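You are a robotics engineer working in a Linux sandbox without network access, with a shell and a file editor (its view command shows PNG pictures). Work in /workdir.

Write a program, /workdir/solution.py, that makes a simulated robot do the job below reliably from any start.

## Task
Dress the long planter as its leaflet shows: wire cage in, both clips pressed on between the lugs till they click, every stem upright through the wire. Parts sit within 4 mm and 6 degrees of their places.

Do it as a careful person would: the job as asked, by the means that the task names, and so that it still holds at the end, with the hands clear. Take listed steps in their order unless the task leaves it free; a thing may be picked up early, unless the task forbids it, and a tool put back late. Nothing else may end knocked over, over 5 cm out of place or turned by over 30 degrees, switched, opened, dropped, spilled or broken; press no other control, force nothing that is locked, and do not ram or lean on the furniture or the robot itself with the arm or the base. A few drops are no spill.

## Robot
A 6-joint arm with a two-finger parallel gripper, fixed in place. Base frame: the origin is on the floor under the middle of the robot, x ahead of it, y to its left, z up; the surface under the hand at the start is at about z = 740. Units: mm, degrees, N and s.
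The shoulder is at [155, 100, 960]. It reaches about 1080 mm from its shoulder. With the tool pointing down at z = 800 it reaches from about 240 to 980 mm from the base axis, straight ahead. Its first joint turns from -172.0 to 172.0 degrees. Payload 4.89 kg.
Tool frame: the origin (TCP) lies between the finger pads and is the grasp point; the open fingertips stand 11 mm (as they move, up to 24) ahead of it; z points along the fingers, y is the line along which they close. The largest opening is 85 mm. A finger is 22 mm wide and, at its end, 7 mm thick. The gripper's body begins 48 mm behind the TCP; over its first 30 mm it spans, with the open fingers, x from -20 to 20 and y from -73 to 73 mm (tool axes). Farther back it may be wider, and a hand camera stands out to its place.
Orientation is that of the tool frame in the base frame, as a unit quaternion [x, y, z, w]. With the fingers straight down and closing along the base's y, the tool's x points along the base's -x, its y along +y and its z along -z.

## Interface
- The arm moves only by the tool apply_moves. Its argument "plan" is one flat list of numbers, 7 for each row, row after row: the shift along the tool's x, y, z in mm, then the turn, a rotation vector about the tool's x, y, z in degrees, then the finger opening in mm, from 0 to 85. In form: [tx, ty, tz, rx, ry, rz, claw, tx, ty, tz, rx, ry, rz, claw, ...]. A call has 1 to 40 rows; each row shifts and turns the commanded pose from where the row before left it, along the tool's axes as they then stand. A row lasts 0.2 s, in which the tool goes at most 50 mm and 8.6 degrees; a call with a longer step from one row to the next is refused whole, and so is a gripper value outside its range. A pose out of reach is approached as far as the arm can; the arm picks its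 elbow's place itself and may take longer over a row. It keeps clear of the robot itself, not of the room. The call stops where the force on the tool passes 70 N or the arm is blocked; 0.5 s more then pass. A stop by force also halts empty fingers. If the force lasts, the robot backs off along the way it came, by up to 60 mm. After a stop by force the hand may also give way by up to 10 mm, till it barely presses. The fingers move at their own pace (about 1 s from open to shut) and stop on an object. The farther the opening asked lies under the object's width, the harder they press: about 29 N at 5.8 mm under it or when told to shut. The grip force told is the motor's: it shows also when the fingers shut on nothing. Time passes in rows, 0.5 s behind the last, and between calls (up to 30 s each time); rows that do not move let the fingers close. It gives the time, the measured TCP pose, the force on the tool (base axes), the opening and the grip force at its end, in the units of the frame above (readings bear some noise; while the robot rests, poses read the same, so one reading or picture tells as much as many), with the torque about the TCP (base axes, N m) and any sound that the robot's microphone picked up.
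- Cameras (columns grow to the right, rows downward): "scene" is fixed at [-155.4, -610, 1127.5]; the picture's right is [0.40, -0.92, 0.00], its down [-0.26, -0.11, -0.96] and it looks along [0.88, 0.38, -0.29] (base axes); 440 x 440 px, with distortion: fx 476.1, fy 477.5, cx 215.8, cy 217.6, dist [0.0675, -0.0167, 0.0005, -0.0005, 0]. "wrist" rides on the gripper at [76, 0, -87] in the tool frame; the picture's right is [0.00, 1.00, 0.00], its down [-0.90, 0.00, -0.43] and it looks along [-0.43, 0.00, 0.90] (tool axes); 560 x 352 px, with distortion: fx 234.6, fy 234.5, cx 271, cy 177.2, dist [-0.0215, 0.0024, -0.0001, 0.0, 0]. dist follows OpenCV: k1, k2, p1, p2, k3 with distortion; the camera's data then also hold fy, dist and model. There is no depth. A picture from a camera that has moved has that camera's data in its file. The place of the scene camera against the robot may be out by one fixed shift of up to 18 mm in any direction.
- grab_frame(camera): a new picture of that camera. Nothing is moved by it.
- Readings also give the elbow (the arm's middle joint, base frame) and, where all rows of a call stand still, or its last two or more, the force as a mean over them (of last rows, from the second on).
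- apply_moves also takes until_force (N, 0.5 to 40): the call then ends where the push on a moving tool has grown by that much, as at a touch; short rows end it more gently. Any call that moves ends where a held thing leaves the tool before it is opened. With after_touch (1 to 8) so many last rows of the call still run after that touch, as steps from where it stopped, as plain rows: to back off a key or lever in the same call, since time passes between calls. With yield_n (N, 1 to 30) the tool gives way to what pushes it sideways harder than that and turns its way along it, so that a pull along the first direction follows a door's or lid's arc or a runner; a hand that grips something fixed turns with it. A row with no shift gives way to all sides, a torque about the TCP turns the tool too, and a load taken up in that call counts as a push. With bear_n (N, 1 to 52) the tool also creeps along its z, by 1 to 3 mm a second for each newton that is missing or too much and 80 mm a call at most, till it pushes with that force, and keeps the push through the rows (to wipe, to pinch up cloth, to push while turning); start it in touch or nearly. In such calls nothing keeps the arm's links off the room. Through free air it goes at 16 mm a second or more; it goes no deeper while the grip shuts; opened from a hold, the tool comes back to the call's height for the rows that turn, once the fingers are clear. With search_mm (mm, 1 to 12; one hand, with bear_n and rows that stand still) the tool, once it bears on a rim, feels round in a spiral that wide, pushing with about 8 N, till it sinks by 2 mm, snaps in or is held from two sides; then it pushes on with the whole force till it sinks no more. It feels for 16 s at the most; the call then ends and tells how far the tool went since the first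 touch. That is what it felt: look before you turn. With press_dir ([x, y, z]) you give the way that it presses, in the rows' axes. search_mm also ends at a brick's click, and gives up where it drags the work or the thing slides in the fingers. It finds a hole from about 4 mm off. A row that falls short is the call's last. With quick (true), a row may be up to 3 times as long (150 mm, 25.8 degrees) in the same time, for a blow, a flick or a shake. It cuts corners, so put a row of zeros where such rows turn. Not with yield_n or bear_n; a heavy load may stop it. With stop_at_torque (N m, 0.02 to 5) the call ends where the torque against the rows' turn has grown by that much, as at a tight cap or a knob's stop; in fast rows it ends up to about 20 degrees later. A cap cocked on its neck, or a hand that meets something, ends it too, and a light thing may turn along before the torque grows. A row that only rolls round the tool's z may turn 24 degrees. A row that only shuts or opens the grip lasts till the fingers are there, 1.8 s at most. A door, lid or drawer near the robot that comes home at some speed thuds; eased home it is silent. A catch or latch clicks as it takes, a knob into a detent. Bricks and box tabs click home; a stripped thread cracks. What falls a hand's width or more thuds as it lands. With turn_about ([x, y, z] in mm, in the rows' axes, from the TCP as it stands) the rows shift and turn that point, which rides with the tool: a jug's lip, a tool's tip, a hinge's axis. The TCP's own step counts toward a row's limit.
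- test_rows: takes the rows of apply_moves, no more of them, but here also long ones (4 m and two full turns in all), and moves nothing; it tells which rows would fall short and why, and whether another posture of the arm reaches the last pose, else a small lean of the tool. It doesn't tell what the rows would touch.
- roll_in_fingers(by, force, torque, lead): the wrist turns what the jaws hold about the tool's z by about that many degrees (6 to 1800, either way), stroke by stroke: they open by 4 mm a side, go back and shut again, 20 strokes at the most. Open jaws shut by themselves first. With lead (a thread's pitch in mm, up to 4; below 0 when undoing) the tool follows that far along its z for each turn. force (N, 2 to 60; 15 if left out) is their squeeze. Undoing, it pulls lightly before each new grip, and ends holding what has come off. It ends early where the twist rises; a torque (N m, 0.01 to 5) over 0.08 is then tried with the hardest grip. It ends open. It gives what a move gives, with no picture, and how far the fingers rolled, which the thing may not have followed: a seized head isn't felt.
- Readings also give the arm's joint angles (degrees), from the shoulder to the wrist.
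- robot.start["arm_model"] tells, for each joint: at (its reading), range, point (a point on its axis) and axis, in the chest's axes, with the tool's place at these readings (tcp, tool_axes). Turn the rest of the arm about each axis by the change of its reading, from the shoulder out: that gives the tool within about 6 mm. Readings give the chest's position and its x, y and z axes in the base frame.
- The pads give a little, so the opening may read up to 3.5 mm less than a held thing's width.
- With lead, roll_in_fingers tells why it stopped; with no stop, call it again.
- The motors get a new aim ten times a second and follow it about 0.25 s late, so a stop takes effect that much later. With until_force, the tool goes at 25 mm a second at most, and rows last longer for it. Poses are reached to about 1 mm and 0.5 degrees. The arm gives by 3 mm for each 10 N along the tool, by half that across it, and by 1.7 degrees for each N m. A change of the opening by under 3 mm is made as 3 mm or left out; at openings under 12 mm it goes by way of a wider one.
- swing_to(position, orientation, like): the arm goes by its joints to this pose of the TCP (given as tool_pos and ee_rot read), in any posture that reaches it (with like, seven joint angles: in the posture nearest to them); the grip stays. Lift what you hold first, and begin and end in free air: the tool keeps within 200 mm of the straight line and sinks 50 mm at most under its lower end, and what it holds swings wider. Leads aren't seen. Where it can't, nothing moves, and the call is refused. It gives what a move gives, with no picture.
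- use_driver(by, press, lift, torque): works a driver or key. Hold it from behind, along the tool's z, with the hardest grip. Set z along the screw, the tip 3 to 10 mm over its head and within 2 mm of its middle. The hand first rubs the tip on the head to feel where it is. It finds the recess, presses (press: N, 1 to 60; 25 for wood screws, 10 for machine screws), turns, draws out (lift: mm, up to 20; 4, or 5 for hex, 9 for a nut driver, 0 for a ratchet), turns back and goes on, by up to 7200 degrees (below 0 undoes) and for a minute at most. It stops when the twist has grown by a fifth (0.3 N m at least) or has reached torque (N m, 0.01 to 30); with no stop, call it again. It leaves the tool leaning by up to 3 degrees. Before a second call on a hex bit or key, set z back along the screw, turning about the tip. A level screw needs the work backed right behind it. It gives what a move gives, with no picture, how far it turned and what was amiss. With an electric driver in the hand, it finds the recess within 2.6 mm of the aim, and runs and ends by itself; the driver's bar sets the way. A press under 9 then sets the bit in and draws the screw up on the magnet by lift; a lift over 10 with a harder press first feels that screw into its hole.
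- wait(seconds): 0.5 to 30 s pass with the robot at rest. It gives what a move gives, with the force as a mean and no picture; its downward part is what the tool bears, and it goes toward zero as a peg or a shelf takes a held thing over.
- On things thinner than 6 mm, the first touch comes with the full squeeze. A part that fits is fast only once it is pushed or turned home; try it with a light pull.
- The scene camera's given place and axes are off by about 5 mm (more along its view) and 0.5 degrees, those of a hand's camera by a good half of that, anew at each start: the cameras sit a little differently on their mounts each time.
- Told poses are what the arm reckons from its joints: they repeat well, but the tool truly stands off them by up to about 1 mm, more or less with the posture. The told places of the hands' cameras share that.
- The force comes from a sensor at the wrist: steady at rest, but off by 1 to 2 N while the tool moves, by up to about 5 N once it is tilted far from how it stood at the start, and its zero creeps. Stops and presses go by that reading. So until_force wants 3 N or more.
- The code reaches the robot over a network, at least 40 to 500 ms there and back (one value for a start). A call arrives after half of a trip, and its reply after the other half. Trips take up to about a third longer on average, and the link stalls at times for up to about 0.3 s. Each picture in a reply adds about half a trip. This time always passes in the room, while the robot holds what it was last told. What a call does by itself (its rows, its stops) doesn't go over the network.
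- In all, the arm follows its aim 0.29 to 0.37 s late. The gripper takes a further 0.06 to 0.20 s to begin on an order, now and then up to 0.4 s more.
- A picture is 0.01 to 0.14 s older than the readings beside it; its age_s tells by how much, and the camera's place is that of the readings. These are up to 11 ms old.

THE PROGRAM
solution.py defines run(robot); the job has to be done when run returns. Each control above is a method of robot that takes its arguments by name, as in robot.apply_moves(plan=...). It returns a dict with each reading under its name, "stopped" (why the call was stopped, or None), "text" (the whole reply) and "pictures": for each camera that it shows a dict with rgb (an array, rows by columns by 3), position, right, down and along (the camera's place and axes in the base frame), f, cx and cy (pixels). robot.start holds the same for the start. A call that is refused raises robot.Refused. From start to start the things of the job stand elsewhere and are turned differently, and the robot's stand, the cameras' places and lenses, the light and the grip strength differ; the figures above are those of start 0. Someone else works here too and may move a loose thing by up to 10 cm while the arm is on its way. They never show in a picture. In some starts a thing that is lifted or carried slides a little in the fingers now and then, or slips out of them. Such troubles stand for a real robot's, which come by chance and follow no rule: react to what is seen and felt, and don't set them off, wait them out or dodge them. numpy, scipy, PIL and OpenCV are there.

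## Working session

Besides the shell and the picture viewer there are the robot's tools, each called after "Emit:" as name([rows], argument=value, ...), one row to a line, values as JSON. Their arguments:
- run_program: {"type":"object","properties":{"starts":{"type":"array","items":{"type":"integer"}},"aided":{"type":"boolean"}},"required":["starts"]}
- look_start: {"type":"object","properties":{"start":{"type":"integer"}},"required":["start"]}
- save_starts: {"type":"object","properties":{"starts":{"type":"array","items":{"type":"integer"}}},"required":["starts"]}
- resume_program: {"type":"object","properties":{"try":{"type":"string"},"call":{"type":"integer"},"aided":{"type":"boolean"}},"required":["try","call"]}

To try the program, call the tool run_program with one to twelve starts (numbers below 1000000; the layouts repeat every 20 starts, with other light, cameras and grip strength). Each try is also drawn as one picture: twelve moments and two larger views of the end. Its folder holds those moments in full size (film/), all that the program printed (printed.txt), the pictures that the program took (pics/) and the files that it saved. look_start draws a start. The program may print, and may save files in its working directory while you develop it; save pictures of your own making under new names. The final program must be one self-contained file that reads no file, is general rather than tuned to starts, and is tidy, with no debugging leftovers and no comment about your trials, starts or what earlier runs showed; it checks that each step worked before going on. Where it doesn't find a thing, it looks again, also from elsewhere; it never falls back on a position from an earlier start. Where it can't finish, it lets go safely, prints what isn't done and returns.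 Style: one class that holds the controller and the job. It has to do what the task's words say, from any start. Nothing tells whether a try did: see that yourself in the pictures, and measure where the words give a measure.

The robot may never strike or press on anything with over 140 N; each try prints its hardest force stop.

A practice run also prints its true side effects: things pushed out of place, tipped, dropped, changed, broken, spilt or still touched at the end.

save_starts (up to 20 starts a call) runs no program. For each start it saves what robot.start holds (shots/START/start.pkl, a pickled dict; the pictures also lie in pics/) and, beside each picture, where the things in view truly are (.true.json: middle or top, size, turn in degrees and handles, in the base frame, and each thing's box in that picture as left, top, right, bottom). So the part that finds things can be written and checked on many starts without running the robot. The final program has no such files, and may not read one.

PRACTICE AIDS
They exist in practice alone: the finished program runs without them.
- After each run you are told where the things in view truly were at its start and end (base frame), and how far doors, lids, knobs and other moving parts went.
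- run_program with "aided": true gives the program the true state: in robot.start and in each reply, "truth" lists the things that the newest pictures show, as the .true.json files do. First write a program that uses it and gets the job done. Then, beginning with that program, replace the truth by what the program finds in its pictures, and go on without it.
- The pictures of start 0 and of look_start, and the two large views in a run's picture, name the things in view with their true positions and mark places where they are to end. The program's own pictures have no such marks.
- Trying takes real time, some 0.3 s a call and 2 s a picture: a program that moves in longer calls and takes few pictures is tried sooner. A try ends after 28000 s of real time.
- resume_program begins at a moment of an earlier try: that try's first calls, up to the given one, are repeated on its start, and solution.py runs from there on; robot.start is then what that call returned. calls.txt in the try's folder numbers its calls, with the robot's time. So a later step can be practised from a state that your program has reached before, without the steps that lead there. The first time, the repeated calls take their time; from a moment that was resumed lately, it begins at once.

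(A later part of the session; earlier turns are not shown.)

```bash
cd /workdir && cat src/10_head.py src/20_arm.py
```

```text
"""Dresses the long planter: wire cage in, two rim clips on, thirteen stems through the wire.

Lengths are in mm and angles in degrees. A pose is a 4 x 4 matrix in the base frame. The frames of
the planter, the cage and the clips have x along the part; a stem's frame has its origin at the
foot and z along the shaft.
"""
import functools
import itertools
from types import SimpleNamespace

import cv2
import numpy as np
from scipy import ndimage, optimize
from scipy.spatial.transform import Rotation

UP = np.array([0.0, 0.0, 1.0])

# The fixed furniture, in the bench frame, whose x points away from the robot.
BENCH_HEADING = -45.0
BENCH_X, BENCH_Y, BENCH_Z = (420.0, 850.0), (-92.0, 530.0), 740.0
EASEL_LIP, EASEL_Y, EASEL_SLOPE = (847.0, 861.0), (0.0, 435.0), 59.0
SIDE_TABLE_CORNER = (622.0, -107.0, 900.0)
SAFE_Z, CARRY_LIFT, CARRY_ROOM = 965.0, 22.0, 14.0

# The arm and the hand.
CAMERA_AT = (76.0, 0.0, -87.5)
SHOULDER, ARM_STRETCH, ROLL_RANGE = (60.0, 0.0, 960.0), (186.0, 808.0), 166.0
WRIST_BEHIND, WRIST_LINK, WRIST_ASIDE = 242.0, 100.0, 134.0
BODY_RADIUS, BODY_TOP, BODY_ROOM = 250.0, 800.0, 76.0

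# The parts.
PLANTER_HALF, PLANTER_RIM, PLANTER_FLOOR, PLANTER_CORNER = (132.7, 58.3), 85.7, 5.5, 16.0
PLANTER_WALL, LUGS_X, LUGS_Y = 3.3, (95.3, 115.2), 62.5
CAGE_HALF, CAGE_DECKS, CAGE_POSTS = (121.7, 49.1), (10.0, 73.0), (45.0, 121.7)
CAGE_PITCH, CAGE_ROW, CELL_PLAY = 15.0, 13.0, 5.2
HANDLE_X, HANDLE_TOP = 22.5, 98.7
CLIP_HALF, CLIP_BAR, CLIP_BLOCK = (65.5, 7.0), 16.0, 33.0
BLOCK_PROFILE = [((14, 17), (14, 33)), ((14, 33), (-14, 33)), ((-14, 33), (-14, 17))]
BAR_PROFILE = [((-45, 7.3), (45, 7.3)), ((65.5, 1), (65.5, 15)), ((65, 15), (17, 15)), ((-17, 15), (-65, 15)),
               ((-65.5, 15), (-65.5, 1))]
CLIP_X, CLIP_SEAT = 105.2, 74.5
CAGE_GRIP, CAGE_WIDTH, CLIP_WIDTH = 102.0, 47.6, 28.0

# Ways to hold a clip: the tool's pitch against it, the height at which it aims and how far the fingertips pass that.
CLIP_GRASP, LYING_CLIP_GRASP = (20, 24.5, 3.0), (90, 30.0, 4.0)
RIGHTING_GRASPS = ((45, 24.5, -2.8), (-45, 24.5, -2.8), (60, 28.0, 0.3), (-60, 28.0, 0.3))

# A stem's head is given by its radius at some heights over the foot.
HEADS = {
    "dahlia": ((170, 8), (171, 22), (176, 25.5), (186, 23), (195, 16), (200, 5)),
    "orange": ((156, 4), (159, 12), (164, 20.5), (167, 20), (176, 10)),
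    "sprig": ((140, 5), (143, 14), (150, 18), (175, 16), (190, 10), (200, 3)),
    "white": ((128, 5), (131, 14), (137, 20.5), (143, 18), (147, 10)),
    "red": ((110, 4), (114, 11), (123, 20.5), (131, 18), (136, 10)),
}
STEM_RADIUS, STEM_WIDTH, STAND_FLOOR, STAND_TOP, STAND_MARGIN = 2.5, 5, 5.0, 46.0, 19.0

# Ways to hold a stem by its shaft: the tool's slant against the shaft, and the grip's height over the foot.
GRASPS = {
    "dahlia": ((45, 130), (55, 138), (35, 120), (65, 144)),
    "orange": ((45, 126), (55, 130), (35, 114), (65, 138)),
    "sprig": ((45, 124), (35, 119), (55, 128)),
    "white": ((45, 103), (55, 110), (65, 114)),
    "red": ((55, 98.5), (48, 97.5), (65, 100)),
}
# Further ways, that serve only to move a fallen stem to where the hand has more room.
RESCUE_GRASPS = ((80, 95), (95, 95), (60, 70), (90, 70), (60, 45), (90, 45), (130, 70), (130, 25), (90, 15))
FOOT_BLUR, FOOT_EDGE, MOST_SLIDE, CARRY_LEAN = 1.5, 0.4, 30.0, 18.0
GRIP_ACROSS, GRIP_DEPTH, PARTED, BACK_OFF = -6.0, 5.0, 15, 50.0
RETREAT = ((0, 0), (0.3, 0), (0.6, 0), (1, 0), (1, 30), (1, 60))

# A stem cannot balance on its foot, so it is set down leaning a little towards a corner of its cell.
REST_FOOT, REST_LEAN = 1.2, 1.5
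MOST_OFF, MOST_TILT = 4.0, 6.0

# How long the robot goes on trying, in seconds, and how often it searches for lost stems.
PATIENCE, MOST_SEARCHES = 5000, 10

# The leaflet's stems in its order: the kind and the cells. The planter's y points away from the robot.
LEAFLET = [
    ("dahlia", [(0.0, 0.0)]),
    ("orange", [(45.0, 0.0), (-45.0, 0.0)]),
    ("sprig", [(90.0, 0.0), (-90.0, 0.0)]),
    ("white", [(22.5, 39.0), (22.5, -39.0), (-22.5, 39.0), (-22.5, -39.0)]),
    ("red", [(67.5, 39.0), (-67.5, 39.0), (67.5, -39.0), (-67.5, -39.0)]),
]

# Layers of a picture that bring out one kind of thing, from the logarithms of red, green and blue.
LAYERS = {
    "grey": lambda r, g, b: (r + g + b) / 3,
    "warm": lambda r, g, b: 1.5 * r - 0.8 * b,
    "red": lambda r, g, b: r,
    "wire": lambda r, g, b: g - r,
    "yellow": lambda r, g, b: g - b,
    "shaft": lambda r, g, b: np.maximum(g - 0.6 * r - 0.4 * b - 1.2 * np.maximum(b - r, 0), 0),
}

# How a part's outline stands out from afar, given a layer's values inside, on and outside it; the
# least ratings of that, and of the part's match from close by.
OUTLINES = {
    "cage": SimpleNamespace(
        layer="wire", half=CAGE_HALF, top=CAGE_DECKS[1] + 1, rough=0.4, sure=0.16,
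        contrast=lambda inner, on, outer: np.tanh((on - outer) / 0.1)),
    "planter": SimpleNamespace(
        layer="grey", half=PLANTER_HALF, top=PLANTER_RIM + 1, rough=0.5, sure=0.5,
        contrast=lambda inner, on, outer: np.tanh((on - inner) / 0.3) + np.tanh((on - outer) / 0.3)),
    "clip": SimpleNamespace(
        layer="warm", half=CLIP_HALF, top=CLIP_BAR, rough=0.35, sure=0.42,
        contrast=lambda inner, on, outer: np.tanh((outer - inner) / 0.6)),
}


def unit(v):
    return v / np.linalg.norm(v, axis=-1, keepdims=True)


def turn(rotvec):
    return Rotation.from_rotvec(np.asarray(rotvec, float), degrees=True).as_matrix()


def pose(at=(0, 0, 0), axes=np.eye(3)):
    out = np.eye(4)
    out[:3, :3], out[:3, 3] = axes, at
    return out


def flat(x, y, z, yaw=0.0):
    return pose((x, y, z), turn(UP * yaw))


def nudge(step):
    """The pose for a shift and a rotation vector, given as six numbers."""
    return pose(step[:3], turn(step[3:]))


def carry(frame, points):
    return np.asarray(points, float) @ frame[:3, :3].T + frame[:3, 3]


def heading(angle):
    return np.array([np.cos(np.radians(angle)), np.sin(np.radians(angle)), 0.0])


def leaning(towards, angle):
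    return UP * np.cos(np.radians(angle)) + heading(towards) * np.sin(np.radians(angle))


def bearing(v):
    return np.degrees(np.arctan2(v[1], v[0]))


def wrap(angle, period=360.0):
    return (angle + period / 2) % period - period / 2


def along_lines(lines, spacing):
    """Points and tangents spread over line segments."""
    points, tangents = [], []
    for a, b in np.asarray(lines, float):
        count = max(1, round(np.linalg.norm(b - a) / spacing))
        points += [a + (b - a) * (i + 0.5) / count for i in range(count)]
        tangents += [unit(b - a)] * count
    return np.array(points), np.array(tangents)


def rectangle(half, z, corner=0.0):
    """The sides of a level rectangle, counterclockwise, without its corners."""
    (a, b), c = half, corner
    return [((-a + c, -b, z), (a - c, -b, z)), ((a, -b + c, z), (a, b - c, z)),
            ((a - c, b, z), (-a + c, b, z)), ((-a, b - c, z), (-a, -b + c, z))]


def rotation_vector(axes):
    return Rotation.from_matrix(axes).as_rotvec(degrees=True)


def tilt(frame):
    return np.degrees(np.arccos(np.clip(frame[2, 2], -1, 1)))


def standing(foot, axis, facing):
    """A stem's pose from its foot and its axis. Were it set upright, its x would have the bearing `facing`."""
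    return pose(foot, turn(unit(UP + unit(axis)) * 180) @ turn(UP * (facing + 180)))


def pointing_down(at, yaw, pitch=0.0):
    """The tool with its camera behind it as it faces `yaw`, the fingers swung forward by `pitch`."""
    return pose(at, turn(UP * yaw) @ turn((0, 180 - pitch, 0)))


def facing_away(frame):
    """Of a part's two like poses, the one whose y points away from the robot."""
    return frame if frame[:3, 1] @ heading(BENCH_HEADING) > 0 else frame @ flat(0, 0, 0, 180)


def distance(a, b):
    return np.linalg.norm((a - b)[:3, 3])


def nearest_cell(point):
    """The middle of the mesh's cell round a point, in the cage's frame."""
    rows = np.floor(point[1] / CAGE_ROW) + np.array([0, 1])
    columns = np.round(point[0] / CAGE_PITCH - rows % 2 / 2) + rows % 2 / 2
    cells = zip(columns * CAGE_PITCH, rows * CAGE_ROW)
    return min(cells, key=lambda cell: np.linalg.norm(point[:2] - cell))


def widest(kind):
    """The height and the radius of a head where it is widest."""
    return max(HEADS[kind], key=lambda ring: ring[1])


def part_points(name):
    """Points round the top and the bottom of a part."""
    return along_lines([line for z in (0, OUTLINES[name].top) for line in rectangle(OUTLINES[name].half, z)], 7)[0]


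def stem_points(kind):
    """Points on a stem, and on below its foot as far as it may slide in the fingers."""
    shaft = np.arange(-MOST_SLIDE, HEADS[kind][0][0], 10)[:, None] * UP
    head = [UP * height + radius * heading(a) for height, radius in HEADS[kind] for a in range(0, 360, 60)]
    return np.vstack([shaft, head])


def shifted(frame, by):
    return pose(by) @ frame


def outside(a, b):
    """The signed distance from a right-angled corner, given those from its two faces."""
    return np.hypot(np.maximum(a, 0), np.maximum(b, 0)) + np.minimum(np.maximum(a, b), 0)


AROUND = unit(np.array([way for way in itertools.product((-1, 0, 1), repeat=3) if any(way)]))
BENCH = flat(0, 0, 0, BENCH_HEADING)
LAID_DOWN = pose((-70, 5, STEM_RADIUS), turn((0, 83, 0)) @ turn(UP * 180))
ON_ITS_SIDE = pose((0, -11, CLIP_HALF[1]), turn((-90, 0, 0)))
inv = np.linalg.inv


class PlanterDresser:
    """Holds the arm's controller, the camera work and the steps of the job."""

    def __init__(self, robot):
        self.robot = robot
        self.clicks = self.reaches = self.searches = 0
        self.absorb(robot.start)
        self.aim, self.opening = self.tool, 85.0
        self.held = self.astray = self.dropped = None
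        self.mount_error = np.eye(4)
        self.wires = self.cage_wires()
        self.planter = self.cage = self.spare = None
        self.clipped, self.stems, self.stands = [], [], []

    # ------------------------------------------------------------------ the arm

    def absorb(self, reply):
        self.reply = reply
        self.tool = pose(reply["tool_pos"], Rotation.from_quat(reply["ee_rot"]).as_matrix())
        self.gap = reply["finger_gap"]
        self.clicks += "snap" in reply["text"]

    def attempt(self, goals, pace, **options):
        """Leads the tool through the poses, `pace` mm a row. Tells why it was stopped, or None."""
        path = [self.aim]
        for goal in goals:
            start = path[-1]
            shift, swing = (goal - start)[:3, 3], rotation_vector(start[:3, :3].T @ goal[:3, :3])
            count = int(max(np.linalg.norm(shift) / pace, np.linalg.norm(swing) / min(8, pace / 2.5))) + 1
            path += [pose(start[:3, 3] + shift * part, start[:3, :3] @ turn(swing * part))
                     for part in np.arange(1, count + 1) / count]
        steps = [inv(a) @ b for a, b in zip(path, path[1:])]
        rows = [[*step[:3, 3], *rotation_vector(step[:3, :3]), self.opening] for step in steps]
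        for first in range(0, len(rows), 40):
            self.absorb(self.robot.apply_moves(plan=np.ravel(rows[first:first + 40]).tolist(), **options))
            if self.reply["stopped"]:
                self.aim = self.tool
                return self.reply["stopped"]
            if distance(self.tool, path[min(first + 40, len(rows))]) > max(8, options.get("until_force", 0)):
                self.aim = self.tool
                raise RuntimeError("the arm fell short of a pose")
        # Rows count from the arm's own aim, which is not told. The pose reached scatters round it.
        miss = inv(path[-1]) @ self.tool
        miss = np.r_[miss[:3, 3], rotation_vector(miss[:3, :3])]
        self.aim = path[-1] @ nudge(0.35 * miss) if np.linalg.norm(miss) < 3 else self.tool
        return None

    def move(self, *goals, pace=45.0):
        stopped = self.attempt(goals, pace)
        if stopped:
            raise RuntimeError(f"the arm was stopped: {stopped}")

    def feel(self, goals, pace, force):
        """Moves till the push has grown by `force`. Tells whether something was met."""
        stopped = self.attempt(goals, pace, until_force=force)
        if stopped and "held" in stopped:
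            raise RuntimeError(f"the arm was stopped: {stopped}")
        return bool(stopped)

    def grip(self, opening):
        self.opening = float(opening)
        self.absorb(self.robot.apply_moves(plan=[0.0] * 6 + [self.opening]))
        if opening > 0:
            self.held = None

    @staticmethod
    def roll_of(tool):
        """How far the hand is turned about the vertical from facing the bench."""
        return wrap(bearing(np.cross(tool[:3, 1], UP)) - BENCH_HEADING)

    def pulled_in(self, tool, pivot, axis):
        """The pose, turned about a line by no more than it takes to bring it within reach, or None."""
        for angle in sorted(np.arange(-40, 41, 2), key=abs):
            turned = pose(pivot, turn(unit(axis) * angle)) @ pose(-pivot) @ tool
            if self.in_reach(turned):
                return turned
        return None

    def bulk(self):
        """Points on the hand and on what it holds, in the tool frame."""
        load = [carry(self.held.hold, self.held.points)] if self.held else []
        return np.vstack([self.hand_points(round(self.gap)), *load])

    def lifted(self, tool, lift):
        """The pose, lifted and then leaning about its lowest point by what it takes to be within reach."""
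        tool = shifted(tool, UP * lift)
        points, wrist = carry(tool, self.bulk()), self.wrist(tool)[0][0]
        lowest = points[points[:, 2].argmin()]
        nearer = self.pulled_in(tool, lowest, np.cross(wrist - lowest, SHOULDER - wrist))
        return tool if nearer is None else nearer

    def raised(self, tool):
        """The pose, lifted as far as needed for the hand and its load to pass over all that stands."""
        return self.lifted(tool, max(0.0, SAFE_Z - carry(tool, self.bulk())[:, 2].min()))

    def between(self, start, end, shift, angle):
        """Poses on the line between two, at most this far apart. The wrist turns the way that its range allows."""
        rolls = self.roll_of(start), self.roll_of(end)
        first, last = turn(-UP * rolls[0]) @ start[:3, :3], turn(-UP * rolls[1]) @ end[:3, :3]
        swing = rotation_vector(first.T @ last)
        count = int(max(np.ptp(rolls) / angle, np.linalg.norm(swing) / angle, distance(start, end) / shift)) + 1
        return [pose(start[:3, 3] + part * (end - start)[:3, 3],
                     turn(UP * np.interp(part, (0, 1), rolls)) @ first @ turn(swing * part))
                for part in np.arange(count + 1) / count]

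    def travel(self, goal):
        """Goes up, across and down to a pose."""
        self.move(*map(self.raised, self.between(self.raised(self.tool), self.raised(goal), 130, 21)), goal)

    def ferry(self, *goals):
        """Carries the held thing by way of the poses, no higher than it has to be, so that it cannot fall far."""
        points, blocks = self.bulk(), self.obstacles()

        def lift_for(tool):
            rooms = []
            for lift in range(0, 250, 12):
                rooms.append(self.clearance(self.lifted(tool, lift), points, blocks))
                if rooms[-1] > CARRY_ROOM:
                    return lift
            return 12 * np.argmax(np.array(rooms) > max(rooms) - 1)

        legs = [self.between(start, end, 24, 7.5) for start, end in zip((self.tool, *goals), goals)]
        path = [tool for leg in legs for tool in leg[:-1]] + [goals[-1]]
        lifts = ndimage.maximum_filter1d([lift_for(tool) for tool in path], 3)
        self.move(*map(self.lifted, path, lifts), goals[-1], pace=25)

    # ------------------------------------------------------------------ room for the hand

    @staticmethod
    def fingertip(gap):
        return np.interp(gap, (0, 36, 48, 85), (24, 21.5, 20.5, 11))

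    @functools.cache
    def hand_points(self, gap):
        """Points on the fingers, the gripper, the camera and the wrist, in the tool frame."""
        tip, pad = self.fingertip(gap), gap / 2
        out, back = np.interp(gap, (0, 37, 85), (62, 67, 69)), np.interp(gap, (0, 37, 85), (-64, -73, -87))
        finger = [(tip, -11, 11, pad, pad + 7), (tip - 12, -11, 11, pad, pad + 10), (tip - 36, -11, 11, pad, pad + 12),
                  (tip - 45, -14, 14, pad, pad + 30), (back + 4, -14, 14, 30, out), (back - 6, -14, 14, 30, out)]
        link = [(tip - 40, -20, 20, pad, pad + 14), (-78, -20, 20, 0, 22)]
        body = [(-78, -32, 32, 0, 40), (-100, -37, 37, 0, 38), (-200, -40, 40, 0, 40), (-300, -45, 45, 0, 45)]
        camera = [(-84, 37, 96, 0, 14), (-116, 37, 96, 0, 14)]
        plug = [(-80, -54, -31, 0, 20), (-125, -54, -31, 0, 20)]
        points = []
        for sections, spacing in ((finger, 6), (link, 12), (body, 24), (camera, 16), (plug, 15)):
            sections = np.array(sections, float)
            for z in np.linspace(sections[0, 0], sections[-1, 0], round(np.ptp(sections[:, 0]) / spacing) + 1):
                x0, x1, y0, y1 = (np.interp(-z, -sections[:, 0], column) for column in sections.T[1:])
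                points += [(x, side * y, z)
                           for x in np.linspace(x0, x1, 4) for y in np.linspace(y0, y1, 3) for side in (1, -1)]
        return np.array(points)

    @staticmethod
    def wrist(tool):
        """The middles of the two wrist joints before the last, how far the arm stretches and the last joint's angle."""
        out = carry(tool, -WRIST_BEHIND * UP) - SHOULDER
        aside = heading(bearing(out) + np.degrees(np.arccos(min(WRIST_ASIDE / np.hypot(*out[:2]), 1))))
        link = unit(np.cross(aside, tool[:3, 2]))
        second = out + WRIST_LINK * link
        first = second - WRIST_ASIDE * aside
        return np.array([first, second]) + SHOULDER, np.linalg.norm(first), bearing(link @ tool[:3, :3])

    def in_reach(self, tool):
        """Whether the arm can get there, with its last joint turned the short way from facing the bench."""
        (first, second), stretch, joint = self.wrist(tool)
        turns_there = abs(joint) < ROLL_RANGE and abs(joint - self.roll_of(tool)) < 90
        meets_body = outside(np.hypot(*first[:2]) - BODY_RADIUS, first[2] - BODY_TOP) < BODY_ROOM
        meets_forearm = unit(first - second) @ tool[:3, 2] > 0.83 and abs(joint) < 100
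        return ARM_STRETCH[0] < stretch < ARM_STRETCH[1] and turns_there and not (meets_body or meets_forearm)

    def obstacles(self, without=None):
        """Upright blocks round all that stands on the bench, as rows of: top's middle, yaw, half sizes, rounding."""
        blocks = list(self.stands)
        for stem in self.stems:
            if stem is not without:
                firm = 0.7 if stem.kind == "sprig" else 1.0
                blocks += [(*carry(stem.pose, UP * height), 0, 0, 0, firm * radius)
                           for height, radius in HEADS[stem.kind] if height >= widest(stem.kind)[0]]
        parts = [(0, 0, PLANTER_FLOOR + CAGE_DECKS[1] + 1, *CAGE_HALF)]
        for side in (1, -1):
            parts += [(0, side * PLANTER_HALF[1], PLANTER_RIM, PLANTER_HALF[0], 2),
                      (side * PLANTER_HALF[0], 0, PLANTER_RIM, 2, PLANTER_HALF[1]),
                      (side * HANDLE_X, 0, PLANTER_FLOOR + HANDLE_TOP + 1, 1.5, 13)]
        for side in self.clipped:
            parts += [(side * CLIP_X, 0, CLIP_SEAT + CLIP_BAR, *CLIP_HALF[::-1]),
                      (side * CLIP_X, 0, CLIP_SEAT + CLIP_BLOCK, 7, 14)]
        yaw = np.radians(bearing(self.planter[:3, 0]))
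        # Brushing the planter harms less than brushing a stem, so its parts are taken a little smaller.
        return np.array(blocks + [(*carry(self.planter, part[:3]) - 3 * UP, yaw, *part[3:], 0) for part in parts])

    def clearance(self, tool, points, blocks):
        """The least distance from the wrist and from points in the tool frame to the blocks and the furniture."""
        points = np.vstack([carry(tool, points)] + [joint + 60 * AROUND for joint in self.wrist(tool)[0]])
        x, y, z = carry(inv(BENCH), points).T
        slope = np.radians(EASEL_SLOPE)
        easel = np.max([EASEL_LIP[0] - x, EASEL_Y[0] - y, y - EASEL_Y[1],
                        (z - EASEL_LIP[1]) * np.cos(slope) - (x - EASEL_LIP[0]) * np.sin(slope)], 0)
        side_table = np.max([SIDE_TABLE_CORNER[0] - x, y - SIDE_TABLE_CORNER[1], z - SIDE_TABLE_CORNER[2]], 0)
        least = min(easel.min() - 2, side_table.min() - 8, z.min() - BENCH_Z)
        for *top, yaw, long, short, rounding in blocks:
            reach = long + short + rounding + 20
            near = points[(z < top[2] + 20) & (np.abs(points[:, 0] - top[0]) < reach)] - top
            if len(near):
                along = np.abs(near[:, 0] * np.cos(yaw) + near[:, 1] * np.sin(yaw)) - long
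                across = np.abs(near[:, 1] * np.cos(yaw) - near[:, 0] * np.sin(yaw)) - short
                least = min(least, outside(outside(along, across) - rounding, near[:, 2]).min())
        return least
```

```bash
cd /workdir && cat src/60_plan.py src/80_plant.py src/90_run.py
```

```text
    # ------------------------------------------------------------------ choosing grasps

    def grip_point(self):
        """Where a shaft is held, in the tool frame: near the pads' corner, so that they stay short of the mesh."""
        return np.array([GRIP_ACROSS, 0, self.fingertip(STEM_WIDTH) - GRIP_DEPTH])

    def hold_for(self, slant, height):
        """A held stem's pose in the tool frame. Its x points to the side on which the hand is."""
        return pose(self.grip_point(), turn((0, slant, 0)) @ turn((180, 0, 0))) @ pose(-UP * height)

    def ways(self, stages, hold, side):
        """Tool poses from a grip out into the open: with the stem passing through its stages, and without it."""
        carrying = [standing(stage[:3, 3], stage[:3, 2], side) @ inv(hold) for stage in stages]
        back = BACK_OFF / np.hypot(*hold[:2, 2])
        leaving = [shifted(carrying[0] @ pose(-UP * back * part), UP * rise) for part, rise in RETREAT]
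        return ([self.pulled_in(tool, stage[:3, 3], stage[:3, 2]) for tool, stage in zip(carrying, stages)],
                [self.pulled_in(tool, stages[0][:3, 3], stages[0][:3, 2]) for tool in leaving])

    def approach(self, stages, hold, blocks):
        """The ways to and from a stem that leave the hand most room."""
        shut, parted = self.hand_points(STEM_WIDTH), self.hand_points(PARTED)

        def worth(room, tool):
            return min(room, 10) + 0.1 * min(room, 20) - abs(self.roll_of(tool)) / 150

        def roughly(side):
            tool = standing(stages[0][:3, 3], stages[0][:3, 2], side) @ inv(hold)
            swept = np.vstack([parted, parted - UP * BACK_OFF])
            return worth(self.clearance(tool, swept, blocks), tool) if self.in_reach(tool) else -99.0

        def fully(side):
            carrying, leaving = self.ways(stages, hold, side)
            if any(tool is None for tool in carrying + leaving):
                return SimpleNamespace(worth=-99.0, room=-99.0)
            room = min([self.clearance(tool, shut, blocks) for tool in carrying]
                       + [self.clearance(tool, parted, blocks) for tool in leaving])
            return SimpleNamespace(worth=worth(room, carrying[0]), room=room, side=side,
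                                   carrying=carrying, leaving=leaving)

        sides = sorted(range(0, 360, 10), key=roughly)[-3:]
        sides = [max(range(side - 6, side + 7, 2), key=roughly) for side in sides]
        return max(map(fully, set(sides)), key=lambda way: way.worth)

    def way_for(self, stages, hold, without=None):
        way = self.approach(stages, hold, self.obstacles(without))
        if way.room < -12:
            raise RuntimeError("there is no room for the hand")
        return way

    def in_cell(self, cell, towards, foot, lean, rise=0.0):
        """A stem's pose in a cell, `rise` over the floor, its foot shifted and its shaft leaning one way."""
        return self.cage @ standing(np.array([*cell, rise]) + heading(towards) * foot, leaning(towards, lean), towards)

    def at_rest(self, cell, lean=REST_LEAN):
        """The far row rests away from the robot and the others towards it, which leaves most room between them."""
        return self.in_cell(cell, 90 if cell[1] > 0 else -90, REST_FOOT, lean)

    def passing_lean(self, kind, cell):
        """The bearing and the lean that keep a stem's head clearest of the planted heads as it goes in."""
        height, radius = widest(kind)
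        heads = [(carry(inv(self.cage) @ stem.pose, UP * widest(stem.kind)[0]), widest(stem.kind)[1])
                 for stem in self.stems if stem.cell not in (None, cell) and widest(stem.kind)[0] >= height]

        def cost(option):
            slope = heading(option[0])[:2] * np.tan(np.radians(option[1]))
            gaps = [np.linalg.norm(cell + slope * (at[2] - CAGE_DECKS[1]) - at[:2]) - radius - other
                    for at, other in heads]
            return sum(max(6 - gap, 0) ** 2 for gap in gaps) + 0.5 * option[1]

        return min(itertools.product(range(0, 360, 30), (0, 4, 8)), key=cost)

    def settling(self, cell):
        """A stem's stages from its rest up to where its foot is over the lower deck."""
        return [self.at_rest(cell), self.in_cell(cell, 0, 0, 0, 15)]

    def let_in(self, kind, cell):
        """A stem's stages from its rest up: upright till its foot is over the lower deck, then leaning."""
        towards, lean = self.passing_lean(kind, cell)
        stages = self.settling(cell)
        for rise in (17, 45, 73, 90):
            foot = -max(CAGE_DECKS[1] - rise, 0) * np.tan(np.radians(lean))
            stages.append(self.in_cell(cell, towards, foot, lean, rise))
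        return stages

    def threaded(self, stem):
        """Whether a stem's foot is under the upper deck."""
        return self.over_planter(stem.pose[:3, 3]) and (inv(self.cage) @ stem.pose)[2, 3] < CAGE_DECKS[1] - 5

    def cell_of(self, stem):
        """The cell of the upper deck through which a planted stem goes."""
        return nearest_cell(carry(inv(self.cage) @ stem.pose, UP * CAGE_DECKS[1]))

    def eased(self, stem):
        """A planted stem's stages from where it stands till it hangs upright, its foot over the lower deck."""
        cell = self.cell_of(stem)
        astray = np.linalg.norm((inv(self.cage) @ stem.pose)[:2, 3] - cell) > 8
        return [stem.pose, *([stem.pose @ pose(UP * 14)] if astray else []), self.settling(cell)[1]]

    def drawn_out(self, stem):
        """A stem's stages from where it stands up into the open."""
        if stem.cell:
            return self.eased(stem) + self.let_in(stem.kind, self.cell_of(stem))[2:]
        way = stem.pose[:3, 2] if self.threaded(stem) or tilt(stem.pose) < 9 else UP
        return [shifted(stem.pose, way * rise) for rise in (0, 45, 90)]

    def choose(self, stems, grasps, *routes):
        """The stem and the grasp that leave most room on these routes, and those rooms. A route gives stages."""
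        options = []
        for rank, grasp in enumerate(grasps):
            hold = self.hold_for(*grasp)
            for stem in stems:
                rooms = [self.approach(route(stem), hold, self.obstacles(stem)).room for route in routes]
                worth = min(*rooms, 7) + 0.02 * np.minimum(rooms, 20).sum() - 0.3 * rank - 5 * stem.missed.count(grasp)
                options.append((worth, stem, grasp, rooms))
        return max(options, key=lambda option: option[0])[1:]

    # ------------------------------------------------------------------ planting

    def survey_stems(self):
        """Finds the stems that wait at either end of the planter. While some lack, it looks again from elsewhere."""
        self.stems = [stem for stem in self.stems if stem.cell]
        for swing, end in itertools.product((0, 20, -20), (1, -1)):
            middle = carry(BENCH, (np.mean(BENCH_X) + 15, np.mean(BENCH_Y) + 220 * end, 860))
            views = [self.look(middle, BENCH_HEADING + end * (roll + swing), slant, 290)
                     for roll, slant in ((10, 40), (50, 45), (90, 50))]
            for stem in sorted(self.stems_in(views, middle), key=lambda stem: -stem.score):
                midway = pose(UP * 80)
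                apart = all(distance(stem.pose @ midway, other.pose @ midway) > 25 for other in self.stems)
                # A faint stem may be made up of the shafts of others, so it has to show without those.
                if apart and (stem.score > 0.3 or self.fit_standing(stem, views, 2).doubt < 4):
                    self.stems.append(stem)
            if all(sum(stem.kind == kind for stem in self.stems) >= len(cells) for kind, cells in LEAFLET):
                break
        print("stems", "".join(stem.kind[0] for stem in self.stems))  # debug

    def note_stands(self):
        """Takes the stands to lie round the feet of the stems at either end."""
        for end in (1, -1):
            feet = [stem.pose[:2, 3] for stem in self.stems if end * (inv(self.planter) @ stem.pose)[0, 3] > 0]
            if feet:
                centre, size, yaw = cv2.minAreaRect(np.float32(feet))
                half = np.array(size) / 2 + STAND_MARGIN
                self.stands.append((*centre, BENCH_Z + STAND_TOP, np.radians(yaw), *half, 0))

    def waiting(self, kind):
        return [stem for stem in self.stems if stem.kind == kind and not stem.cell]

    def withdraw(self, stem):
        """Counts a stem as lost till it stands in a cell."""
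        self.stems = [other for other in self.stems if other is not stem]
        self.astray = stem

    def recover(self, stem):
        """Looks for a lost stem where it was last known to be, then all over the bench. Tells whether it is found."""
        self.searches += 1
        if self.searches > MOST_SEARCHES:
            return False
        near, stem.cell = self.tool[:3, 3], None
        lying = stem.pose is not None and tilt(stem.pose) > 9
        close_by = stem.pose is not None and np.hypot(*(stem.pose[:3, 3] - near)[:2]) < 90
        if lying or not close_by or self.over_planter(stem.pose[:3, 3]) or not self.measure_stem(stem):
            stem.pose = self.find_stray(stem.kind, near, [stem.pose @ pose(UP * 60)] if lying else [])
        self.astray = None if stem.pose is None else stem
        return stem.pose is not None

    def choose_for(self, stems, cell):
        return self.choose(stems, GRASPS[stems[0].kind], self.drawn_out, lambda stem: self.let_in(stem.kind, cell))

    def next_stem(self, kind, cell):
        """A stem of this kind, freshly measured, or None. One that has just got lost comes first."""
        lost, self.astray = self.astray, None
        if lost and lost.kind == kind and len(lost.missed) < 4 and self.recover(lost):
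            return lost
        for surveyed in (False, True):
            if surveyed:
                self.take_stock()
            if self.waiting(kind):
                stem = self.choose_for(self.waiting(kind), cell)[0]
                if self.measure_stem(stem):
                    return stem
        lost = SimpleNamespace(kind=kind, pose=None, cell=None, missed=[])
        return lost if self.recover(lost) else None

    def fetch(self, stem, cell):
        """Takes a stem for a cell. A fallen one that cannot be held that way is taken to be laid down in the open."""
        _, grasp, rooms = self.choose_for([stem], cell)
        cramped = rooms[0] < 2 and tilt(stem.pose) > 9
        if cramped:
            _, grasp, _ = self.choose([stem], RESCUE_GRASPS + GRASPS[stem.kind], self.drawn_out)
        self.take_stem(stem, grasp, self.drawn_out(stem))
        if cramped:
            raise RuntimeError("the fallen stem has to be laid down first")

    def take_stem(self, stem, grasp, stages):
        """Takes a stem by its shaft and leads it through the stages. Gives the side from which the hand holds it."""
        stem.missed.append(grasp)
        way = self.way_for(stages, self.hold_for(*grasp), stem)
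        print(stem.kind[0], grasp, "room %.0f" % way.room, end=" ")  # debug
        self.reaches += 1
        self.opening = PARTED
        self.travel(way.leaving[-1])
        if self.feel(way.leaving[-2:1:-1], 20, 6):
            raise RuntimeError("something is in the way of the stem")
        if not self.feel(way.leaving[1::-1], 4, 6) or distance(self.tool, way.leaving[0]) < GRIP_DEPTH - 1:
            hold = inv(self.tool) @ standing(stem.pose[:3, 3], stem.pose[:3, 2], way.side)
            self.grip(0)
            if abs(self.gap - STEM_WIDTH) < 2:
                stem.missed.pop()
                self.withdraw(stem)
                self.held = SimpleNamespace(hold=hold, points=stem_points(stem.kind), home=self.spare @ LAID_DOWN,
                                            planned=self.hold_for(*grasp), grip=carry(hold, UP * grasp[1]) * (1, 0, 1))
                self.move(*way.carrying[1:], pace=8 if stem.cell else 15)
                return way.side
        print("gap", self.gap)  # debug
        self.grip(PARTED)
        self.move(*way.leaving[1:], pace=15)
        raise RuntimeError("the fingers missed the stem")

    def foot_rating(self, view, feet, grip):
        """How much the picture looks like the dark end of a shaft that runs from the grip to each of these feet."""
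        axes = unit(grip - feet)
        points = feet[..., None, :] + axes[..., None, :] * np.arange(4, 30, 3)[:, None]
        reach = self.project(view, points)[1] * (STEM_RADIUS + 1) + 1
        left, on, right = self.across(view, "red", 1.5, points, axes[..., None, :], reach)
        pixels = self.project(view, feet)[0]
        way = unit(self.project(view, feet + axes)[0] - pixels)
        beyond, within = self.sample(view, "red", 1.0, np.stack([pixels - way, pixels + way]))
        return np.mean((left + right) / 2 - on, -1) + beyond - within

    def on_free_spot(self):
        """The held stem's pose on the free spot. It leans along the bench, so that it stays on it if it falls."""
        inward = np.copysign(1, BENCH[:3, 1] @ (self.spare - self.tool @ self.held.hold)[:3, 3])
        for roll, depth in itertools.product(inward * np.array([75, -75, 45, -45, 0]), (25, 5, -15)):
            facing = BENCH_HEADING + roll
            foot = self.spare[:3, 3] + BENCH[:3, 0] * depth - BENCH[:3, 1] * 70 * np.sign(roll)
            stem = standing(foot, leaning(facing, CARRY_LEAN), facing + 180)
            tool = self.bring(stem)
            if self.in_reach(tool) and self.clearance(tool, self.hand_points(STEM_WIDTH), self.obstacles()) > 18:
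                return stem
        raise RuntimeError("there is no room for the hand at the free spot")

    def carry_to(self, stem):
        """Carries the held stem out to the front of the bench and along it to this pose, leaning that way early on."""
        foot = (self.tool @ self.held.hold)[:3, 3]
        front = shifted(stem, BENCH[:3, 1] * np.clip(BENCH[:3, 1] @ (foot - stem[:3, 3]), -100, 100))
        roll = 0.7 * self.roll_of(self.tool) + 0.3 * self.roll_of(self.bring(stem))
        early = standing(0.7 * foot + 0.3 * front[:3, 3], stem[:3, 2], BENCH_HEADING + roll + 180)
        self.ferry(*map(self.bring, (early, front, stem)))

    def gauge_stem(self):
        """Finds the held stem's foot: how low it is by a touch on the free spot, and where from a picture."""
        spot = self.on_free_spot()
        self.carry_to(spot @ pose(UP * (MOST_SLIDE + 8)))
        if not any(self.feel([self.bring(spot @ pose(UP * rise))], pace, 3) for rise, pace in ((4, 1.2), (-20, 0.6))):
            raise RuntimeError("the stem is not in the fingers")
        touched = self.tool @ self.held.hold
        print("slid %.1f" % ((BENCH_Z + FOOT_EDGE - touched[2, 3]) / touched[2, 2]), end=" ")  # debug
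        self.held.hold = self.held.hold @ pose(UP * (BENCH_Z + FOOT_EDGE - touched[2, 3]) / touched[2, 2])
        self.move(shifted(self.tool, UP * 10), pace=5)
        self.sight_foot(self.snap())

    def sight_foot(self, view):
        """Finds how the held stem has swung in the fingers, unless its foot lies beyond the picture's edge."""
        stem, grip = self.tool @ self.held.hold, carry(self.tool, self.held.grip)
        level = flat(*stem[:3, 3], bearing(stem[:3, 0]))
        if self.in_sight(view, self.project(view, carry(level, (6, 0, 0)))[0]) < 1:
            print("foot unseen", end=" ")  # debug
            return
        offsets = np.dstack([*np.mgrid[-40:40.1:0.25, -6:6.1:0.25], np.zeros((321, 49))])
        ratings = self.foot_rating(view, carry(level, offsets), grip)
        if ratings.max() < 0.3:
            raise RuntimeError("the stem's foot is not to be seen")
        offset = offsets[np.unravel_index(ratings.argmax(), ratings.shape)] + (FOOT_BLUR, 0, 0)
        print("gauge %.1f" % ratings.max(), offset[:2], end=" ")  # debug
        # Where the stem has not slid, the picture and the measure before the grasp are equally good.
        if abs(offset[0]) < 3:
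            offset[0] /= 2
        foot = carry(level, offset)
        self.held.hold = inv(self.tool) @ standing(foot, grip - foot, bearing(level[:3, 0]))

    def lower_stem(self, stem, cell, stages, side):
        """Leads the held stem down its stages without touching the wire, and lets go just over the floor.

        If something is in the way, it goes back up instead. Tells whether the stem is in.
        """
        carrying, leaving = self.ways(stages, self.held.hold, side)[0], self.ways(stages, self.held.planned, side)[1]
        if any(tool is None for tool in carrying + leaving):
            raise RuntimeError("the cell is out of reach")
        if not self.feel(carrying[:0:-1] + [shifted(carrying[0], UP * 4)], 3, 4):
            self.feel([shifted(carrying[0], UP * 0.3)], 0.6, 3)
        print((inv(self.cage) @ self.tool @ self.held.hold)[:3, 3] - (inv(self.cage) @ self.at_rest(cell))[:3, 3], end=" ")  # debug
        if self.height_over(self.cage) > 6:
            way_up = self.ways(self.let_in(stem.kind, cell), self.held.hold, side)[0]
            self.move(*[tool for tool in way_up if tool is not None and tool[2, 3] > self.tool[2, 3] + 3], pace=8)
            return False
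        self.grip(PARTED)
        stem.pose, stem.cell, self.astray = self.at_rest(cell, 3.5), cell, None
        self.stems.append(stem)
        # If the stem has slid, the fingers first go down its shaft, so as not to drag its head along.
        self.move(*leaving[int(self.tool[2, 3] < leaving[0][2, 3] + 2):], pace=15)
        return True

    def set_stem(self, stem, cell):
        """Brings the held stem into its cell."""
        for tries in range(3):
            self.gauge_stem()
            way = self.way_for(self.let_in(stem.kind, cell), self.held.planned)
            self.ferry(self.lifted(self.bring(way.carrying[-1] @ self.held.planned), 15))
            there = self.cage_in_place([self.snap()])
            print("room %.0f" % way.room, "%d/%d" % self.passing_lean(stem.kind, cell), end=" ")  # debug
            if not there and not tries:
                self.locate_planter()
            elif self.lower_stem(stem, cell, self.let_in(stem.kind, cell), way.side):
                return
        raise RuntimeError("the stem does not go through the wire")

    def reset_stem(self, stem):
        """Sets a planted stem anew, if the hand has room: within its cell, or by way of the open from another."""
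        cell = stem.cell
        in_cell = np.allclose(self.cell_of(stem), cell)
        up = self.eased(stem) if in_cell else self.drawn_out(stem)
        down = self.settling(cell) if in_cell else self.let_in(stem.kind, cell)
        _, grasp, rooms = self.choose([stem], GRASPS[stem.kind], lambda _: up, lambda _: down)
        print("reset", in_cell, "%.0f" % min(rooms), end=" ")  # debug
        if min(rooms) < -2:
            return False
        side = self.take_stem(stem, grasp, up)
        if not (in_cell and self.lower_stem(stem, cell, down, side)):
            self.set_stem(stem, cell)
        return True

    def stands_well(self, stem, share):
        """Whether a planted stem is seen upright in its cell, within this share of what is allowed."""
        def well():
            foot = (inv(self.cage) @ stem.pose)[:2, 3]
            return np.linalg.norm(foot - stem.cell) < share * MOST_OFF and tilt(stem.pose) < share * MOST_TILT

        views = self.measure_stem(stem, well)
        if not views:
            self.withdraw(stem)
            raise RuntimeError("the stem is not in its cell")
        self.cage_in_place(views)
        print("=>", stem.kind[0], len(views), (inv(self.cage) @ stem.pose)[:2, 3] - stem.cell, "%.1f" % tilt(stem.pose), "%d" % bearing((inv(self.cage) @ stem.pose)[:3, 2]), well())  # debug
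        return well()

    def plant(self, kind, cell, share):
        """Sees to it that a stem stands in the cell, and sets it anew till it stands well. Tells whether it does."""
        stem = next((stem for stem in self.stems if stem.cell == cell), None)
        if stem is None:
            stem = self.next_stem(kind, cell)
            if stem is None:
                return False
            if self.threaded(stem) and tilt(stem.pose) < 15 and np.allclose(self.cell_of(stem), cell):
                stem.cell, self.astray = cell, None
                self.stems.append(stem)
            else:
                self.fetch(stem, cell)
                self.set_stem(stem, cell)
        for resets in range(3):
            if self.stands_well(stem, share):
                return True
            if resets == 2 or not self.reset_stem(stem):
                return False

    # ------------------------------------------------------------------ the job

    def put_down(self):
        """Frees the hand: a part goes back to where it was taken, and a stem is laid on the free spot."""
        if self.held and self.gap > 2:
            home = self.held.home
            self.ferry(shifted(self.tool, UP * CARRY_LIFT), self.bring(shifted(home, UP * 20)))
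            self.feel([self.bring(shifted(home, -UP * 5))], 1.5, 3)
            if self.astray:
                self.astray.pose = home
        elif self.held:
            self.dropped = self.tool @ self.held.hold
        if self.opening == 0:
            self.let_go()

    def persist(self, name, step, *arguments):
        """Tries a step till it has worked, a few times at most. Tells whether it has."""
        for _ in range(6):
            try:
                return step(*arguments) is not False
            except (RuntimeError, self.robot.Refused) as trouble:
                print(f"{name}: {trouble}")
            try:
                self.put_down()
            except (RuntimeError, self.robot.Refused):
                self.grip(self.gap + 15)
        return False

    def places(self):
        """The kinds and cells in the leaflet's order, from the end nearer to the easel, while there is most room."""
        side = np.sign(heading(BENCH_HEADING) @ self.planter[:3, 0]) or 1.0
        return [(kind, (side * x + 0.0, y)) for kind, cells in LEAFLET for x, y in cells]

    def take_stock(self):
        self.survey_stems()
        self.note_stands()

    def dress(self):
        """Goes through the leaflet, then over the stems again till none had to be touched. Gives what is not done."""
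        steps = [("finding the cage", self.learn_camera), ("setting the cage in", self.set_cage),
                 ("finding the stems", self.take_stock),
                 ("the first clip", lambda: self.set_clip(1)), ("the second clip", lambda: self.set_clip(-1)),
                 ("finding the planter", self.locate_planter)]
        for index, (name, step) in enumerate(steps):
            if not self.persist(name, step):
                return [name for name, _ in steps[index:]] + ["all stems"]
        places = {f"the {kind} stem at {cell[0]:g}, {cell[1]:g}": (kind, cell) for kind, cell in self.places()}
        done = dict.fromkeys(places, False)
        for share in (0.85, 0.97, 0.97):
            reaches = self.reaches
            for name, place in places.items():
                if self.reply["time_s"] < PATIENCE:
                    done[name] = self.persist(name, self.plant, *place, share)
            if self.reaches == reaches:
                break
        return [name for name in places if not done[name]]

    def run(self):
        undone = self.dress()
        self.persist("clearing the hand", lambda: self.move(self.lifted(self.raised(self.tool), 50)))
        print(f"Not done: {'; '.join(undone)}." if undone else "The planter is dressed.")


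def run(robot):
    PlanterDresser(robot).run()
```

```bash
cd /workdir && cat dev/t46.py; cat dev/t60.py; ls runs | sed 's/_start.*//' | sort | uniq -c | awk '{printf "%s:%s ", $2, $1}'
```

```text
exec(open('/workdir/dev/lg.py').read())
tot=0
for r in sys.argv[1:]:
    L=LOG(r); n=sum(e['where'].startswith('grip<take_stem') for e in L); tot+=n
    ev=[e for e in L if e['stopped'] and 'held' in e['stopped']]
    print(r,n,len(L),'; '.join('%d %s %s'%(e['n'],e['where'].replace('attempt<','').replace('move<','')[:24],carry(inv(BENCH),e['tool_pos']).round()) for e in ev))
print(tot)
exec(open('/workdir/dev/lg.py').read())
NM={'dahlia':'dahlia','orange':'orange','sprig':'sprig','white':'white','red':'red rose'}
for r in sys.argv[1:]:
    L=LOG(r)
    for i,e in enumerate(L):
        if not(e['stopped'] and 'held' in e['stopped']) or 'clip' in e['where']: continue
        g=max(k for k in range(i) if L[k]['where'].startswith('grip<take_stem'))
        st=pickle.loads(e['state']); h=st['held']; T=toolof(e); B=inv(BENCH)@T
        hold=getattr(h,'hold',h); kind=getattr(st.get('astray'),'kind','?')
        foot=(B@hold)[:3,3] if hold is not None else None
        o='%s %d %s %s dt%.1f foot%s r%d'%(r,e['n'],e['where'].replace('attempt<','').replace('move<','')[:14],kind,e['time_s']-L[g]['time_s'],np.round(foot).astype(int),PlanterDresser.roll_of(T))
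        seen=[]
        for k in range(i,min(i+12,len(L))):
            for t in L[k]['truth'] or []:
                if NM.get(kind,'') in t['name'] and t['tilt']>12 and 'clip' not in t['name']:
                    c=carry(inv(BENCH),t['centre']); d=c-foot; x=unit(np.cross(B[:3,1],UP))
                    seen.append((k-i,c.round().astype(int),t['tilt'],round(d@x),round(d@B[:3,1])))
        print(o,'->',*(['%d %s t%d fwd%d y%d'%s for s in (seen[:1]+seen[-1:])]),sep=' ')
002:1 003:1 004:1 005:1 006:1 007:1 008:1 009:1 010:1 011:12 012:1 013:1 014:8 015:3 016:4 017:1 018:1 019:4 020:4 021:1 022:12 023:3 024:12 025:12 026:12 027:8 028:8 029:8 030:8 031:8 032:10 033:1 034:1 035:1 036:1 037:10 
```

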